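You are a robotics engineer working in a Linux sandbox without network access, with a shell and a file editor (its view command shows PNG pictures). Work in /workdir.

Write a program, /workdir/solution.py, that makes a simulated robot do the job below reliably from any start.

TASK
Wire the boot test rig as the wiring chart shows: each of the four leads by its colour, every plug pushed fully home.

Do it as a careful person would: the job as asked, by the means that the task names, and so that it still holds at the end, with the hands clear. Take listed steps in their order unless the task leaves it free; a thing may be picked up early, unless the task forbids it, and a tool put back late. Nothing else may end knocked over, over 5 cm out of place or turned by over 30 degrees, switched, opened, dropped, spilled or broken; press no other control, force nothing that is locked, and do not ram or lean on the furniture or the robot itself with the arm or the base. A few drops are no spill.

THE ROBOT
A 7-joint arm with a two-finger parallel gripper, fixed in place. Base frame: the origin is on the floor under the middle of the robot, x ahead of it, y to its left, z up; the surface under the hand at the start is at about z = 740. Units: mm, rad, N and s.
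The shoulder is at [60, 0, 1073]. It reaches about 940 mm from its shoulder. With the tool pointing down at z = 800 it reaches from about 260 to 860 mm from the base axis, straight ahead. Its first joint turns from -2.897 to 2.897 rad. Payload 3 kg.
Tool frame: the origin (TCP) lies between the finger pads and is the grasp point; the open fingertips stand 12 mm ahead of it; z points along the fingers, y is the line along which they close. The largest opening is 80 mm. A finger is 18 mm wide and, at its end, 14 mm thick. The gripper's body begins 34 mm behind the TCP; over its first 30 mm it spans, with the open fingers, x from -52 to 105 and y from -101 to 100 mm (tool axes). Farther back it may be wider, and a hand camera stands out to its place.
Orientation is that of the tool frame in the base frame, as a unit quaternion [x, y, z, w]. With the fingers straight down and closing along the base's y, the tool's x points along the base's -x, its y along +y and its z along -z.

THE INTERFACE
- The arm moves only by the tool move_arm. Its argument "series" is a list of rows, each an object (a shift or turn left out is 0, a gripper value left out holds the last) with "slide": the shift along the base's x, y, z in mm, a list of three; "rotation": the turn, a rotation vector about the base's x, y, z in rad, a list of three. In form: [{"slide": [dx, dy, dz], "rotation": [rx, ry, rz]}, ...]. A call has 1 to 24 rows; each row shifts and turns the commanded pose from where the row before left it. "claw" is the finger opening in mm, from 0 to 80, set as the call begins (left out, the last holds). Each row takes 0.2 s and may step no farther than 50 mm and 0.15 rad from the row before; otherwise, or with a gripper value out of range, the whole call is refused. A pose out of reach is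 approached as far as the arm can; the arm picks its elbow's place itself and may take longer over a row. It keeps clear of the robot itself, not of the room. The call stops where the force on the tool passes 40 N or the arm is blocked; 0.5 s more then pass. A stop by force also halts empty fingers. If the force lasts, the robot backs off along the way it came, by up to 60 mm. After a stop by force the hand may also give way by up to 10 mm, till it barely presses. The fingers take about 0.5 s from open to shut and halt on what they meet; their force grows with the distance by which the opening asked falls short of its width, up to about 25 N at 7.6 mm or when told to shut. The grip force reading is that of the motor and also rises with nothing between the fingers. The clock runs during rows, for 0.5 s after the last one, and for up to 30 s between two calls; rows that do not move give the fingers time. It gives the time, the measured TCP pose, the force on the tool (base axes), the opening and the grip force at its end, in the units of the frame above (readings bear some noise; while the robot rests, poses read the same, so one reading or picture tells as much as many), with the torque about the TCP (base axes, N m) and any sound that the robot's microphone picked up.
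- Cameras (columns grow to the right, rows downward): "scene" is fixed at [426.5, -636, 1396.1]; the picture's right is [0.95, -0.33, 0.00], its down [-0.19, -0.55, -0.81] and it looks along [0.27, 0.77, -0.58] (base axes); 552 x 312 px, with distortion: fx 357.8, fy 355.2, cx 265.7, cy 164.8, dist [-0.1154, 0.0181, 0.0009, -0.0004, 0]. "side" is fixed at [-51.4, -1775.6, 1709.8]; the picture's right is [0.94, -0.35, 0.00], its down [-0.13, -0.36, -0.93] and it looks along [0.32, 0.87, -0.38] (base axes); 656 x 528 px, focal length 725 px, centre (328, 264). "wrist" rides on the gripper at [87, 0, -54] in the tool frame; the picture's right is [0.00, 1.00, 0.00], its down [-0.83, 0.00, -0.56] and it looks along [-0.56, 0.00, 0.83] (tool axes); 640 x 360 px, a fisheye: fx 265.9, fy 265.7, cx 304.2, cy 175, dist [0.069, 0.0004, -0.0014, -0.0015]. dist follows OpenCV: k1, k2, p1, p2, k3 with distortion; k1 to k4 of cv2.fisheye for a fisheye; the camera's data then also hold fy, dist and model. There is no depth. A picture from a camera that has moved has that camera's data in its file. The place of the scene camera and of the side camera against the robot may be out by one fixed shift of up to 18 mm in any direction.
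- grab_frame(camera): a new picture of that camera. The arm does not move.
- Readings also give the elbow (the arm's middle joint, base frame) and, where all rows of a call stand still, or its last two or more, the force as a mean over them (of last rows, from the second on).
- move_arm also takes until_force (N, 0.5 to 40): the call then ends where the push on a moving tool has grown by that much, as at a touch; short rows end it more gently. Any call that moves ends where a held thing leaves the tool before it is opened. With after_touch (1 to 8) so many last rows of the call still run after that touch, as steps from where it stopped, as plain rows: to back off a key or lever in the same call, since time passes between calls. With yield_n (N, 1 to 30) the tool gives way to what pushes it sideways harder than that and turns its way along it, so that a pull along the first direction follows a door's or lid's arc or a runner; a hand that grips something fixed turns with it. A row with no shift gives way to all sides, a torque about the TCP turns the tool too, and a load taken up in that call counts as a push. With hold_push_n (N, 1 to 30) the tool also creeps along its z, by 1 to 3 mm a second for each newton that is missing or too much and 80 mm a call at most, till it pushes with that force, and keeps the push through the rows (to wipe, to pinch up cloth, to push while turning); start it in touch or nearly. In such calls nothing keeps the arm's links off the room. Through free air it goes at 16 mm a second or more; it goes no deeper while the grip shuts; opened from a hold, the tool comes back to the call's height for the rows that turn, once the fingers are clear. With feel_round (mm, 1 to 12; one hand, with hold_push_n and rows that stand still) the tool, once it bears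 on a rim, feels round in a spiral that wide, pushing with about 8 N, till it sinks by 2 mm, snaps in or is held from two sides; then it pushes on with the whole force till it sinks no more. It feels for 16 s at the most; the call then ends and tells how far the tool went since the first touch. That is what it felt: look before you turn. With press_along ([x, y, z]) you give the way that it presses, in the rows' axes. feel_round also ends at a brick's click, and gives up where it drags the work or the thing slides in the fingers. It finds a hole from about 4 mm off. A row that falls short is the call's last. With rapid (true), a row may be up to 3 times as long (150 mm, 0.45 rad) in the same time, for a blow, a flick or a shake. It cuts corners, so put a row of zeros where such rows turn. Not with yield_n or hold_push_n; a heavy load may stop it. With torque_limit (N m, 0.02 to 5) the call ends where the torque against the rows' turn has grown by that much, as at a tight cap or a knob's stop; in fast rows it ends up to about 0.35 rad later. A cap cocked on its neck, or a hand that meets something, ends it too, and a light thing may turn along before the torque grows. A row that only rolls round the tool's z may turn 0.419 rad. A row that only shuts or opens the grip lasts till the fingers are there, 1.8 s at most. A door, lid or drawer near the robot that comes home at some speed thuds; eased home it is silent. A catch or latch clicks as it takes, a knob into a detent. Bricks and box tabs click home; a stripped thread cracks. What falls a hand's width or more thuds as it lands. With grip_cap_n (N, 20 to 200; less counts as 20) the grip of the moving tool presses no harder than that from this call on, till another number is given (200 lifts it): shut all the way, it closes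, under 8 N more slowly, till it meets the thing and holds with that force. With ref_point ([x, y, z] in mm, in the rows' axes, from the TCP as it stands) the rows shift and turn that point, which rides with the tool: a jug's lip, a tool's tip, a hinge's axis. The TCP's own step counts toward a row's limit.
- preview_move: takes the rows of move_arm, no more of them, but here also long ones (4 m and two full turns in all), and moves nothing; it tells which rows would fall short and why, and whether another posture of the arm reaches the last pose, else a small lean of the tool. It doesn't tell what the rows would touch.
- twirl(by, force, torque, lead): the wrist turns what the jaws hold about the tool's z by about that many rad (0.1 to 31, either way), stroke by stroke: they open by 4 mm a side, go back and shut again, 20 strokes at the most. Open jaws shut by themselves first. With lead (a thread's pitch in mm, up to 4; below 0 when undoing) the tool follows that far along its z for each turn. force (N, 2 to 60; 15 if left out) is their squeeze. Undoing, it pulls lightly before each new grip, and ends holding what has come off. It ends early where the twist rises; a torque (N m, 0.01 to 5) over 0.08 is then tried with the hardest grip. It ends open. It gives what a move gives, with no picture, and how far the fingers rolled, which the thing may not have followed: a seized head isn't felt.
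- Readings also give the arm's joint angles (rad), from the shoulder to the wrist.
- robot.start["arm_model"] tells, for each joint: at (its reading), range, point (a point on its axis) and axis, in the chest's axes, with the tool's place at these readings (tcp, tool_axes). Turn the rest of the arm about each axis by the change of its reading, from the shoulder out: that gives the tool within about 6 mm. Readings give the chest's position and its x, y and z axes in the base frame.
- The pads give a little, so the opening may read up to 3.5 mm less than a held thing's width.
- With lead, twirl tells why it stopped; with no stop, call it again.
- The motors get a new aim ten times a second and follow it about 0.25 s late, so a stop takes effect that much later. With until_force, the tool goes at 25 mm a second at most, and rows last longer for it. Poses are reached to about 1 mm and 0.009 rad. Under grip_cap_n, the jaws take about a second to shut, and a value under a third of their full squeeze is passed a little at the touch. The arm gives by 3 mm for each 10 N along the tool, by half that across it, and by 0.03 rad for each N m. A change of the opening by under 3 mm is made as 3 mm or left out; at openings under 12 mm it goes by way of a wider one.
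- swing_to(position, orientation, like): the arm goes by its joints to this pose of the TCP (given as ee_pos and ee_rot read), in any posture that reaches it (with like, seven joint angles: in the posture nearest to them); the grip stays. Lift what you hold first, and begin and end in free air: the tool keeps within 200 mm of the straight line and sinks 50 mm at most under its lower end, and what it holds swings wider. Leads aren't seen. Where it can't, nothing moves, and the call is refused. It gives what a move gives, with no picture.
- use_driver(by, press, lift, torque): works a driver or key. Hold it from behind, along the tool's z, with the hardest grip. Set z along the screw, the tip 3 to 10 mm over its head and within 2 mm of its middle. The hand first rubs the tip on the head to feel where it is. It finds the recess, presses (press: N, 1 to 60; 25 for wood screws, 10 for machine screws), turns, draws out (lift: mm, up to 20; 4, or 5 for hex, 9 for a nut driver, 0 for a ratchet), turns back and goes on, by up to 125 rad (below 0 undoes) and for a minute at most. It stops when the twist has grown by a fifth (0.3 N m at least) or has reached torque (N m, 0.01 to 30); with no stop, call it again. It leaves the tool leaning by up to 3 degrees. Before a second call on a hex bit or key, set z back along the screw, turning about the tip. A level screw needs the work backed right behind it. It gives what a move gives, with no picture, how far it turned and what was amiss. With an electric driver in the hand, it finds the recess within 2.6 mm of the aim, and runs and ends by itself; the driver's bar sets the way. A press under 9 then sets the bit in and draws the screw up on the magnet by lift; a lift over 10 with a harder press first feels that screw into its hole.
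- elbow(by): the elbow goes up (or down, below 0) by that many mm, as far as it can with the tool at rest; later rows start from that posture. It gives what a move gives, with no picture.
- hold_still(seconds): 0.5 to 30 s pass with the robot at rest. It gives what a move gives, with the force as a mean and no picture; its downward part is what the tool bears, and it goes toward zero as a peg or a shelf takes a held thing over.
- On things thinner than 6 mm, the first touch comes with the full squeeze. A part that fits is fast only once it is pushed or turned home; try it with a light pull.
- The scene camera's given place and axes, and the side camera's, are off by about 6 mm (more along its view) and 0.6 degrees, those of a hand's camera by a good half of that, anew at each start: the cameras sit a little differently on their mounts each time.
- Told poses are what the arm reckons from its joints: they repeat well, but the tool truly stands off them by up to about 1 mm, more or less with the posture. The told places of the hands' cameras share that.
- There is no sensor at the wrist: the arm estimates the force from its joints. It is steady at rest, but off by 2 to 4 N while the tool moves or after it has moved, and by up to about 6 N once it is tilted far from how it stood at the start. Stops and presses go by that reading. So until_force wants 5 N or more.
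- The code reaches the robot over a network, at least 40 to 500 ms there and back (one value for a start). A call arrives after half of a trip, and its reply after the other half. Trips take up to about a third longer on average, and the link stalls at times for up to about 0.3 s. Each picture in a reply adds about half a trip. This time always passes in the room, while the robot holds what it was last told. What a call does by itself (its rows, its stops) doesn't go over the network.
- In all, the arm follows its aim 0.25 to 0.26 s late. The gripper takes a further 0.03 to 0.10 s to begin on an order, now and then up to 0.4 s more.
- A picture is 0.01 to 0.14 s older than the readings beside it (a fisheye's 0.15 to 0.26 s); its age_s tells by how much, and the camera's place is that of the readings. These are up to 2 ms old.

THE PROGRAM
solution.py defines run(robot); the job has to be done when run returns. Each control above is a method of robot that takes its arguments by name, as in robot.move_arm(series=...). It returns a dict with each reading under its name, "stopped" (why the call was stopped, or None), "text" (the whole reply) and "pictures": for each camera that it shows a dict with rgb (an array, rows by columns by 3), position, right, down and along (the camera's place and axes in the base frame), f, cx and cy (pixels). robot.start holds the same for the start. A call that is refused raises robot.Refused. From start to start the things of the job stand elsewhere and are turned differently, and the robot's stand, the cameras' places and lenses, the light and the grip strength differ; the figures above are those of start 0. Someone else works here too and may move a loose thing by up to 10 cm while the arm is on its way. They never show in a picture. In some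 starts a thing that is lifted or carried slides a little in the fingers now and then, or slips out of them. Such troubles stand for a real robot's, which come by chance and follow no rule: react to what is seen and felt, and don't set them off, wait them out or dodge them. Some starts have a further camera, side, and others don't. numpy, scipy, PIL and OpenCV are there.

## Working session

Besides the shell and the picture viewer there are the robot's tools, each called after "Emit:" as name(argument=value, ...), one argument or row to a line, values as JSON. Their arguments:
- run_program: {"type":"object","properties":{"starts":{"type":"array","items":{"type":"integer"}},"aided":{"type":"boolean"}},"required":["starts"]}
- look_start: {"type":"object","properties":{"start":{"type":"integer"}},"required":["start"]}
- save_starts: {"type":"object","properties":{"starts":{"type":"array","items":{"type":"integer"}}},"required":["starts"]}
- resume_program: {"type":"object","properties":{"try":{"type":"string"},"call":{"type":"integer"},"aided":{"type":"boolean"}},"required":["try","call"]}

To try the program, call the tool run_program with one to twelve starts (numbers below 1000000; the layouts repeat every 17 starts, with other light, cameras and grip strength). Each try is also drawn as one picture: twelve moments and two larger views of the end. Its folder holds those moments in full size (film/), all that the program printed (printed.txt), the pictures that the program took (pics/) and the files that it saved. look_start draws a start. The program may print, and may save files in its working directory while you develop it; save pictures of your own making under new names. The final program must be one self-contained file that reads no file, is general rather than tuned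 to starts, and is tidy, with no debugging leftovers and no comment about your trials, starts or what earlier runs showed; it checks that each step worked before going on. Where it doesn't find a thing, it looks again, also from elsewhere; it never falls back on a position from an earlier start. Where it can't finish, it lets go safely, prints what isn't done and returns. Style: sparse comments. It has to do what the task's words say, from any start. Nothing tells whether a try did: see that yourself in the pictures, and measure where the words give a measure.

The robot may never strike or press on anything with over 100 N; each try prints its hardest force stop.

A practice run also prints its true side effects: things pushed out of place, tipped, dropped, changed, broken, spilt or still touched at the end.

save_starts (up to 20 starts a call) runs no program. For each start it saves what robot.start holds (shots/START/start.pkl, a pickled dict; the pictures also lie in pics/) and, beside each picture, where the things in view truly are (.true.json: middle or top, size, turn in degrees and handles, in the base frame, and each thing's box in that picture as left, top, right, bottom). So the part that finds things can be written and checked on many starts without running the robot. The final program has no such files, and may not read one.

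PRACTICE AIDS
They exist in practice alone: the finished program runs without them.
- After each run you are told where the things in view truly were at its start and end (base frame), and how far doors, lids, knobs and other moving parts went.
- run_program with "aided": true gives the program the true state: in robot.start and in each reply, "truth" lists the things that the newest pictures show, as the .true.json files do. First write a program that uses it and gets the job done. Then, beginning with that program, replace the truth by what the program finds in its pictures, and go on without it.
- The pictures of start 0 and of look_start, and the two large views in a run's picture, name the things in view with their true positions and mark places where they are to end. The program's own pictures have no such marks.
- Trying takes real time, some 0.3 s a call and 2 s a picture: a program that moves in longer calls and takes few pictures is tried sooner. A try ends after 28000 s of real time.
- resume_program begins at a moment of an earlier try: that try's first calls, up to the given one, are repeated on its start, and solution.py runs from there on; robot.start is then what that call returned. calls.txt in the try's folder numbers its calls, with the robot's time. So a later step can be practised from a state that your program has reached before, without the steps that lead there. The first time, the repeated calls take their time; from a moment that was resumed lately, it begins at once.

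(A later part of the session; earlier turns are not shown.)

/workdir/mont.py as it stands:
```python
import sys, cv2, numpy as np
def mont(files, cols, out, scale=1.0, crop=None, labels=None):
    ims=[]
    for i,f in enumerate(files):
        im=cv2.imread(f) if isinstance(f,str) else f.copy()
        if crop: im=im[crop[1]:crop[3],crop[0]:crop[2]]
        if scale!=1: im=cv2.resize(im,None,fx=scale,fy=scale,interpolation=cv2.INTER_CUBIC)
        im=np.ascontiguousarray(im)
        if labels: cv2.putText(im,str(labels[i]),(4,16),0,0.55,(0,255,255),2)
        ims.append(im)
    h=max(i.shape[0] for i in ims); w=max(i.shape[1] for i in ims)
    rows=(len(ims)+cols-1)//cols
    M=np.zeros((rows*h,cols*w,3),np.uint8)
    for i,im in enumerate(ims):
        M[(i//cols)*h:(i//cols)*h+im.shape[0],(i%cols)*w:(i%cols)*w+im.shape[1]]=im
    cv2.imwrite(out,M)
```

View /workdir/v/a.png

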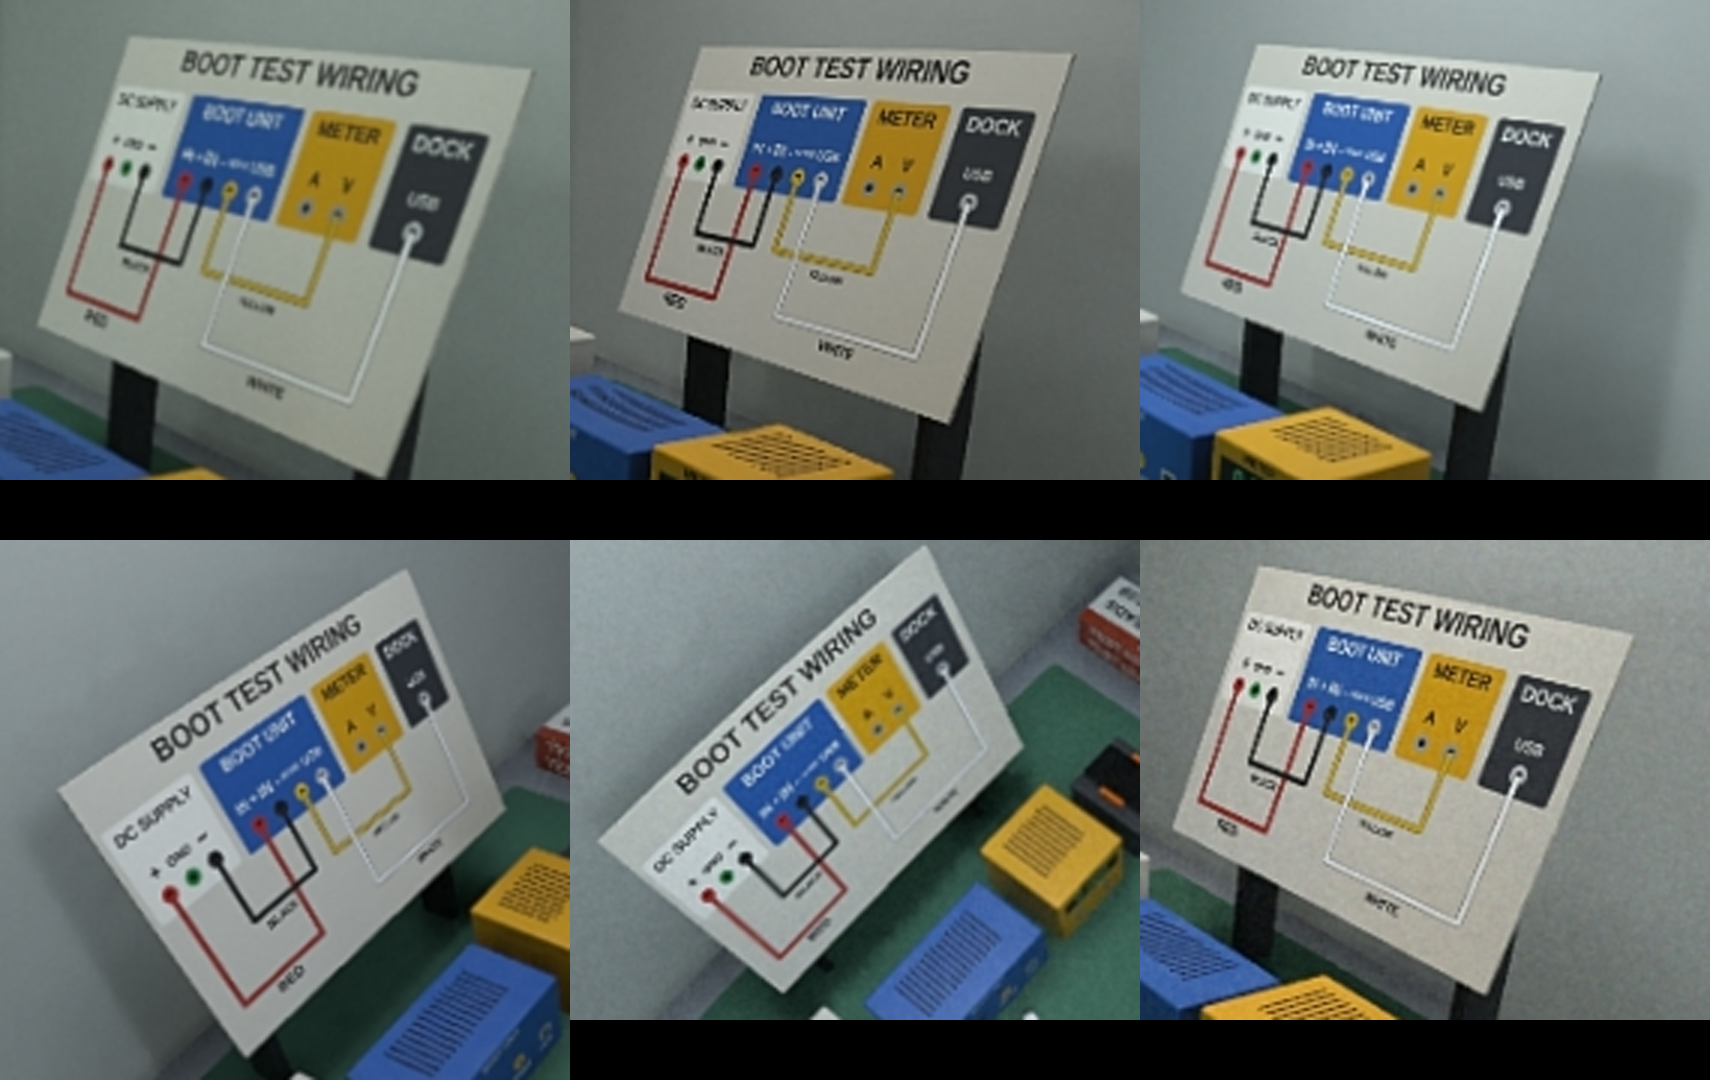

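Emit:
look_start(
  start=4,
)

```text
time: 0.0
ee_pos: [433.2, 219.0, 1032.2]
ee_rot: [0.0, 1.0, 0.0, 0.0]
wrist_force: [0.0, 0.0, 0.0]
moment: [0.0, 0.0, 0.0]
gripper_width: 80.1
gripper_force: 0.1
joint angles: [0.506, -0.298, 0.024, 2.501, 0.009, 0.939, 0.524]
elbow: [46.8, -4.8, 1398.9]
chest position: [-0.1, -0.0, 1072.9]
chest axes: [[1.0, 0.0, 0.0], [0.0, 1.0, 0.0], [0.0, 0.0, 1.0]]
pictures: runs/002_start4/pics/000_scene.png, runs/002_start4/pics/000_wrist.png, runs/002_start4/pics/000_side.png
```

```bash
cd /workdir; python3 -c "
from mont import *
ims=[]
for i,c in [(0,(300,10)),(1,(350,30)),(2,(300,20)),(3,(320,30)),(5,(320,10)),(6,(310,25)),(8,(320,5)),(9,(310,25)),(12,(330,25)),(13,(310,25)),(15,(320,25))]:
    im=cv2.imread(f'shots/{i}/pics/000_scene.png')[c[1]:c[1]+150,c[0]:c[0]+170]
    ims.append(im)
mont(ims,4,'v/a.png',scale=2.6)
"; ls runs/* runs/*/pics
```

```text
runs/002_start4:
pics

runs/002_start4/pics:
000_scene.json
000_scene.png
000_side.json
000_side.png
000_wrist.json
000_wrist.png
```

View /workdir/v/a.png

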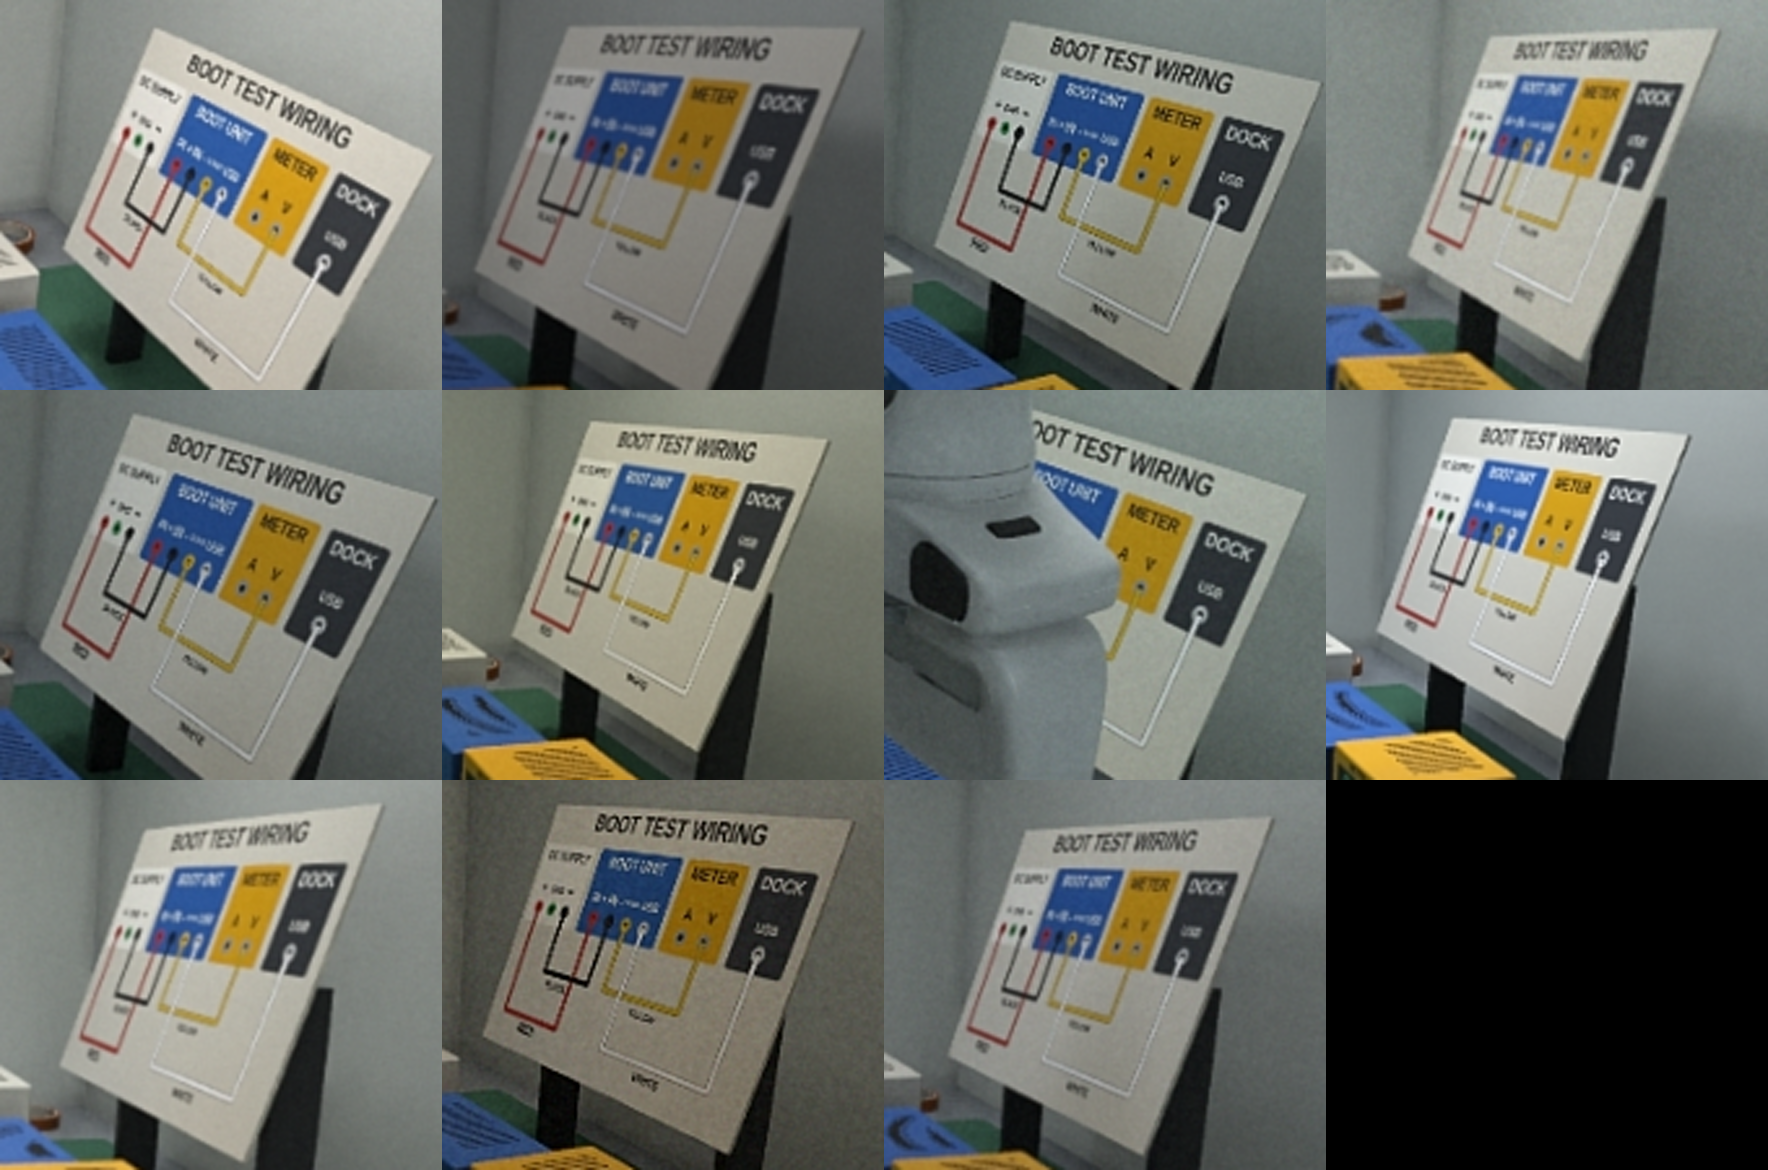

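View /workdir/runs/002_start4/pics/000_wrist.png

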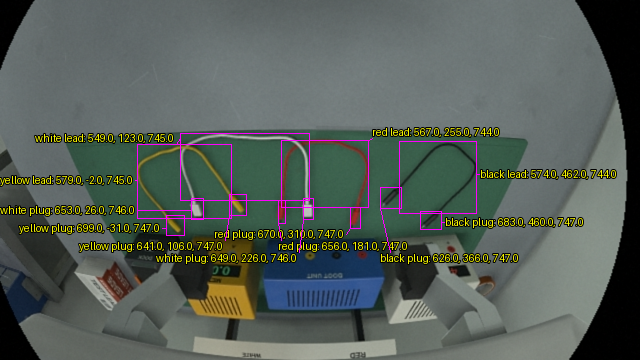

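```bash
cd /workdir; cat > solution.py <<'E'
import numpy as np, cv2, pickle, time
from scipy.spatial.transform import Rotation as Rot

def tool_R(yaw, pitch):
    return (Rot.from_euler('z', yaw) * Rot.from_euler('y', -pitch)).as_matrix() @ np.diag([-1.,1,-1])

def run(robot):
    last=[robot.start]
    def go(p,R,**kw):
        p0=np.array(last[0]['ee_pos']); R0=Rot.from_quat(last[0]['ee_rot']).as_matrix()
        d=np.array(p)-p0; r=Rot.from_matrix(R@R0.T).as_rotvec()
        n=int(max(1,np.ceil(np.linalg.norm(d)/40),np.ceil(np.linalg.norm(r)/0.12)))
        rows=[{'slide':list(d/n),'rotation':list(r/n)}]*n
        t=time.time()
        last[0]=robot.move_arm(series=rows,**kw)
        print('GO',p,time.time()-t,list(last[0].keys()),last[0]['text'])
    def snap(c='wrist'):
        t=time.time()
        r=robot.grab_frame(camera=c)
        print('SNAP',time.time()-t,list(r.keys()),r['text'])
    print(robot.start.keys())
    for y in [400,300,200,100,0]:
        go([660,y,850],tool_R(0,np.radians(15)))
        snap()
    go([660,0,830],tool_R(0,np.radians(25)),claw=12)
    for y in [0,100,200,300,400]:
        go([700,y,810],tool_R(0,np.radians(20)))
        snap()
    snap('scene');snap('side')
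    go([600,200,950],tool_R(0,np.radians(60)),claw=80)
    snap()
    snap('scene');snap('side')
E
```

```text
(no output)
```

Emit:
run_program(
  starts=[4],
  aided=true,
)

```text
start 4: the program ran to its end; ended at 20 s after 27 calls; force stops 0; side effects: none; picture: runs/003_start4/film.png
truly, at the start (base frame, mm): red lead middle [567.0, 255.0, 744.0]; red plug middle [670.0, 310.0, 747.0], turned -96.0 degrees; red plug middle [656.0, 181.0, 747.0], turned -96.0 degrees; black lead middle [574.0, 462.0, 744.0]; black plug middle [683.0, 460.0, 747.0], turned -121.0 degrees; black plug middle [626.0, 366.0, 747.0], turned -121.0 degrees; yellow lead middle [579.0, -2.0, 745.0]; yellow plug middle [641.0, 106.0, 747.0], turned -66.0 degrees; yellow plug middle [699.0, -31.0, 747.0], turned -66.0 degrees; white lead middle [549.0, 123.0, 745.0]; white plug middle [649.0, 226.0, 746.0], turned -88.0 degrees; white plug middle [653.0, 26.0, 746.0], turned -88.0 degrees
truly, at the end (base frame, mm): red lead middle [567.0, 255.0, 744.0]; red plug middle [670.0, 310.0, 747.0], turned -96.0 degrees; red plug middle [656.0, 181.0, 747.0], turned -96.0 degrees; black lead middle [574.0, 462.0, 744.0]; black plug middle [683.0, 460.0, 747.0], turned -121.0 degrees; black plug middle [626.0, 366.0, 747.0], turned -121.0 degrees; yellow lead middle [579.0, -2.0, 745.0]; yellow plug middle [641.0, 106.0, 747.0], turned -66.0 degrees; yellow plug middle [699.0, -31.0, 747.0], turned -66.0 degrees; white lead middle [549.0, 123.0, 745.0]; white plug middle [649.0, 226.0, 746.0], turned -88.0 degrees; white plug middle [653.0, 26.0, 746.0], turned -88.0 degrees
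joints allow a turn about the tool's z of", 'chest position', 'chest axes', 'truth', 'pictures'] time: 14.0
ee_pos: [699.9, 299.4, 810.1]
ee_rot: [0.0, 0.985, 0.0, 0.173]
wrist_force: [0.3, 1.0, 1.0]
moment: [-0.19, -0.03, 0.23]
gripper_width: 11.7
gripper_force: 0.2
joint angles: [0.609, 0.752, -0.178, 1.796, -0.143, 0.297, 0.628]
elbow: [294.1, 144.9, 1247.9]
joints allow a turn about the tool's z of: [2.094, -4.887]
chest position: [-0.1, -0.1, 1072.9]
chest axes: [[1.0, 0.0001, 0.0], [-0.0001, 1.0, 0.0001], [0.0, -0.0001, 1.0]]
SNAP 1.356344223022461 ['stopped', 'text', 'taken', 'truth', 'pictures'] taken
GO [700, 400, 810] 1.238698959350586 ['stopped', 'text', 'time', 'ee_pos', 'ee_rot', 'wrist_force', 'moment', 'gripper_width', 'gripper_force', 'joint angles', 'elbow', "joints allow a turn about the tool's z of", 'chest position', 'chest axes', 'truth', 'pictures'] time: 15.3
ee_pos: [699.7, 400.8, 809.6]
ee_rot: [0.0, 0.985, 0.0, 0.173]
wrist_force: [-1.1, 0.1, 0.5]
moment: [-0.07, -0.11, 0.08]
gripper_width: 11.7
gripper_force: 0.0
joint angles: [0.733, 0.88, -0.188, 1.541, -0.134, 0.449, 0.745]
elbow: [290.0, 185.8, 1212.1]
joints allow a turn about the tool's z of: [1.92, -4.887]
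chest position: [-0.1, -0.1, 1072.9]
chest axes: [[1.0, 0.0, 0.0], [0.0, 1.0, 0.0001], [0.0, -0.0001, 1.0]]
SNAP 1.325167179107666 ['stopped', 'text', 'taken', 'truth', 'pictures'] taken
SNAP 0.6795620918273926 ['stopped', 'text', 'taken', 'truth', 'pictures'] taken
SNAP 0.7230913639068604 ['stopped', 'text', 'taken', 'truth', 'pictures'] taken
GO [600, 200, 950] 2.2638633251190186 ['stopped', 'text', 'time', 'ee_pos', 'ee_rot', 'wrist_force', 'moment', 'gripper_width', 'gripper_force', 'joint angles', 'elbow', "joints allow a turn about the tool's z of", 'chest position', 'chest axes', 'truth', 'pictures'] time: 19.3
ee_pos: [600.2, 200.8, 950.9]
ee_rot: [0.001, 0.866, 0.002, 0.499]
wrist_force: [-1.6, 0.5, 1.4]
moment: [-0.15, -0.21, 0.1]
gripper_width: 80.1
gripper_force: 0.1
joint angles: [1.922, 1.297, -1.356, 2.293, 2.452, 0.354, -1.089]
elbow: [29.0, 318.0, 1142.2]
joints allow a turn about the tool's z of: [3.84, -2.967]
chest position: [-0.1, -0.1, 1072.9]
chest axes: [[1.0, 0.0, 0.0], [0.0, 1.0, 0.0001], [0.0, -0.0001, 1.0]]
SNAP 1.3382518291473389 ['stopped', 'text', 'taken', 'truth', 'pictures'] taken
SNAP 0.5595474243164062 ['stopped', 'text', 'taken', 'truth', 'pictures'] taken
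SNAP 0.7710292339324951 ['stopped', 'text', 'taken', 'truth', 'pictures'] taken
```

```bash
cd /workdir; ls runs/003_start4 runs/003_start4/pics runs/003_start4/film; cat runs/003_start4/calls.txt | cut -c1-200 | head -30; head -40 runs/003_start4/printed.txt; grep -a -E "^(GO|ee_pos|ee_rot)" runs/003_start4/printed.txt | cut -c1-60
```

```text
runs/003_start4:
calls.txt
film
film.png
pics
printed.txt
solution.py

runs/003_start4/film:
00_0s.png
01_0s.png
02_5s.png
03_5s.png
04_11s.png
05_11s.png
06_16s.png
07_16s.png
08_20s.png
09_20s.png
10_20s.png
11_20s.png

runs/003_start4/pics:
000_scene.json
000_scene.png
000_side.json
000_side.png
000_wrist.json
000_wrist.png
002_wrist.json
002_wrist.png
004_wrist.json
004_wrist.png
007_wrist.json
007_wrist.png
009_wrist.json
009_wrist.png
011_wrist.json
011_wrist.png
014_wrist.json
014_wrist.png
017_wrist.json
017_wrist.png
019_wrist.json
019_wrist.png
021_wrist.json
021_wrist.png
023_wrist.json
023_wrist.png
024_scene.json
024_scene.png
025_side.json
025_side.png
027_wrist.json
027_wrist.png
028_scene.json
028_scene.png
029_side.json
029_side.png
1 2.4 s move_arm
2 2.5 s grab_frame
3 3.7 s move_arm
4 3.8 s grab_frame
5 5.1 s move_arm
6 5.2 s grab_frame
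7 6.4 s move_arm
8 6.5 s grab_frame
9 7.8 s move_arm
10 7.9 s grab_frame
11 8.9 s move_arm
12 9.9 s move_arm
13 10.0 s grab_frame
14 11.3 s move_arm
15 11.4 s grab_frame
16 12.6 s move_arm
17 12.7 s grab_frame
18 14.0 s move_arm
19 14.1 s grab_frame
20 15.3 s move_arm
21 15.4 s grab_frame
22 15.6 s grab_frame
23 15.7 s grab_frame
24 19.3 s move_arm
25 19.4 s grab_frame
26 19.5 s grab_frame
27 19.6 s grab_frame
dict_keys(['stopped', 'text', 'time', 'ee_pos', 'ee_rot', 'wrist_force', 'moment', 'gripper_width', 'gripper_force', 'joint angles', 'elbow', 'chest position', 'chest axes', 'truth', 'pictures', 'arm_model'])
GO [660, 400, 850] 2.2810170650482178 ['stopped', 'text', 'time', 'ee_pos', 'ee_rot', 'wrist_force', 'moment', 'gripper_width', 'gripper_force', 'joint angles', 'elbow', "joints allow a turn about the tool's z of", 'chest position', 'chest axes', 'truth', 'pictures'] time: 2.4
ee_pos: [660.0, 399.9, 851.1]
ee_rot: [-0.002, 0.992, 0.0, 0.13]
wrist_force: [-0.2, -0.8, 1.9]
moment: [0.01, 0.03, 0.1]
gripper_width: 80.1
gripper_force: 0.0
joint angles: [0.607, 0.712, -0.007, 1.672, -0.269, 0.557, 0.813]
elbow: [280.9, 152.9, 1258.0]
joints allow a turn about the tool's z of: [1.92, -4.887]
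chest position: [-0.2, -0.0, 1072.9]
chest axes: [[1.0, 0.0, 0.0001], [0.0, 1.0, 0.0], [-0.0001, 0.0, 1.0]]
SNAP 2.008582830429077 ['stopped', 'text', 'taken', 'truth', 'pictures'] taken
GO [660, 300, 850] 1.2153384685516357 ['stopped', 'text', 'time', 'ee_pos', 'ee_rot', 'wrist_force', 'moment', 'gripper_width', 'gripper_force', 'joint angles', 'elbow', "joints allow a turn about the tool's z of", 'chest position', 'chest axes', 'truth', 'pictures'] time: 3.7
ee_pos: [659.2, 300.4, 849.2]
ee_rot: [0.001, 0.991, 0.002, 0.131]
wrist_force: [-0.5, 1.5, 0.2]
moment: [-0.14, -0.1, 0.1]
gripper_width: 80.1
gripper_force: 0.1
joint angles: [0.482, 0.586, -0.016, 1.916, -0.267, 0.415, 0.703]
elbow: [276.0, 112.0, 1291.0]
joints allow a turn about the tool's z of: [2.094, -4.887]
chest position: [-0.1, 0.1, 1072.9]
chest axes: [[1.0, 0.0, 0.0], [0.0, 1.0, 0.0], [0.0, 0.0, 1.0]]
SNAP 1.472597360610962 ['stopped', 'text', 'taken', 'truth', 'pictures'] taken
GO [660, 200, 850] 0.9415781497955322 ['stopped', 'text', 'time', 'ee_pos', 'ee_rot', 'wrist_force', 'moment', 'gripper_width', 'gripper_force', 'joint angles', 'elbow', "joints allow a turn about the tool's z of", 'chest position', 'chest axes', 'truth', 'pictures'] time: 5.1
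ee_pos: [660.3, 200.4, 849.7]
ee_rot: [0.001, 0.991, 0.002, 0.131]
wrist_force: [-0.2, 2.0, 0.7]
moment: [-0.18, -0.05, 0.05]
gripper_width: 80.1
gripper_force: 0.1
joint angles: [0.319, 0.499, -0.005, 2.08, -0.243, 0.321, 0.539]
elbow: [272.1, 70.0, 1310.9]
joints allow a turn about the tool's z of: [2.443, -4.712]
chest position: [-0.1, -0.0, 1072.9]
chest axes: [[1.0, 0.0, 0.0], [0.0, 1.0, 0.0], [0.0, 0.0, 1.0]]
SNAP 1.6372194290161133 ['stopped', 'text', 'taken', 'truth', 'pictures'] taken
GO [660, 400, 850] 2.2810170650482178 ['stopped', 'text', 't
ee_pos: [660.0, 399.9, 851.1]
ee_rot: [-0.002, 0.992, 0.0, 0.13]
GO [660, 300, 850] 1.2153384685516357 ['stopped', 'text', 't
ee_pos: [659.2, 300.4, 849.2]
ee_rot: [0.001, 0.991, 0.002, 0.131]
GO [660, 200, 850] 0.9415781497955322 ['stopped', 'text', 't
ee_pos: [660.3, 200.4, 849.7]
ee_rot: [0.001, 0.991, 0.002, 0.131]
GO [660, 100, 850] 1.1526966094970703 ['stopped', 'text', 't
ee_pos: [660.0, 100.0, 849.8]
ee_rot: [-0.001, 0.991, -0.003, 0.131]
GO [660, 0, 850] 0.7734997272491455 ['stopped', 'text', 'tim
ee_pos: [659.7, -0.2, 850.2]
ee_rot: [0.0, 0.991, -0.002, 0.131]
GO [660, 0, 830] 0.7622921466827393 ['stopped', 'text', 'tim
ee_pos: [661.0, -0.3, 830.4]
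ee_rot: [0.001, 0.977, 0.001, 0.214]
GO [700, 0, 810] 0.7362198829650879 ['stopped', 'text', 'tim
ee_pos: [699.7, -0.6, 810.4]
ee_rot: [0.002, 0.985, 0.001, 0.174]
GO [700, 100, 810] 1.1831097602844238 ['stopped', 'text', 't
ee_pos: [699.7, 99.6, 809.9]
ee_rot: [-0.002, 0.985, -0.003, 0.173]
GO [700, 200, 810] 0.8186583518981934 ['stopped', 'text', 't
ee_pos: [700.5, 200.1, 809.7]
ee_rot: [-0.001, 0.984, 0.001, 0.176]
GO [700, 300, 810] 0.9195575714111328 ['stopped', 'text', 't
ee_pos: [699.9, 299.4, 810.1]
ee_rot: [0.0, 0.985, 0.0, 0.173]
GO [700, 400, 810] 1.238698959350586 ['stopped', 'text', 'ti
ee_pos: [699.7, 400.8, 809.6]
ee_rot: [0.0, 0.985, 0.0, 0.173]
GO [600, 200, 950] 2.2638633251190186 ['stopped', 'text', 't
ee_pos: [600.2, 200.8, 950.9]
ee_rot: [0.001, 0.866, 0.002, 0.499]
```

View /workdir/runs/003_start4/film.png

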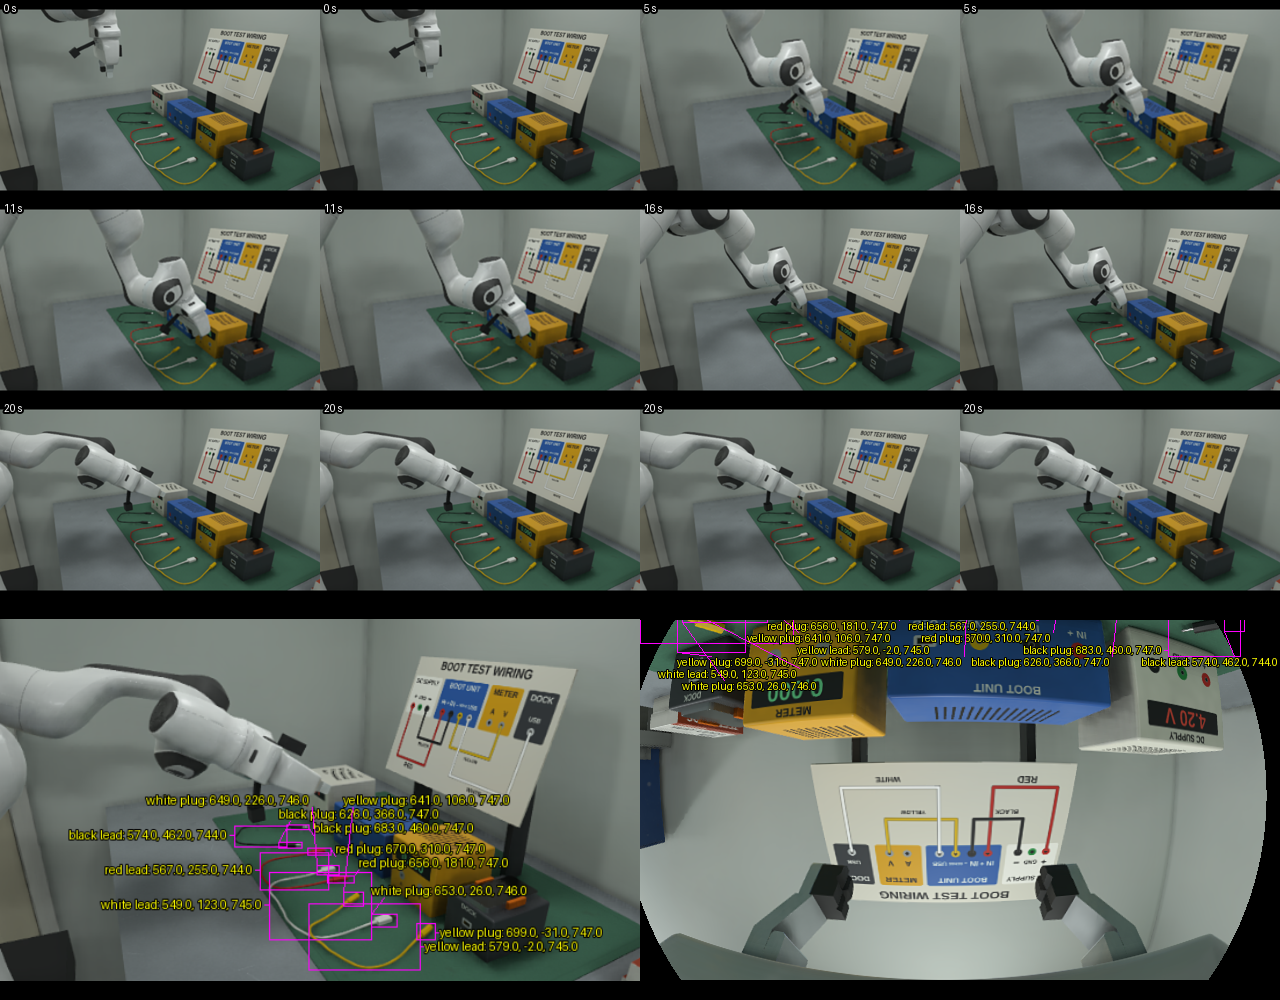

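```bash
cd /workdir; python3 -c "
from mont import *
import glob
fs=sorted(glob.glob('runs/003_start4/pics/*wrist.png'))
ims=[cv2.imread(f)[::-1,::-1] for f in fs]
mont(ims[1:6]+[ims[-1]],2,'v/a.png',scale=1.5)
mont(ims[6:11],2,'v/b.png',scale=1.5)
"
```

```text
(no output)
```

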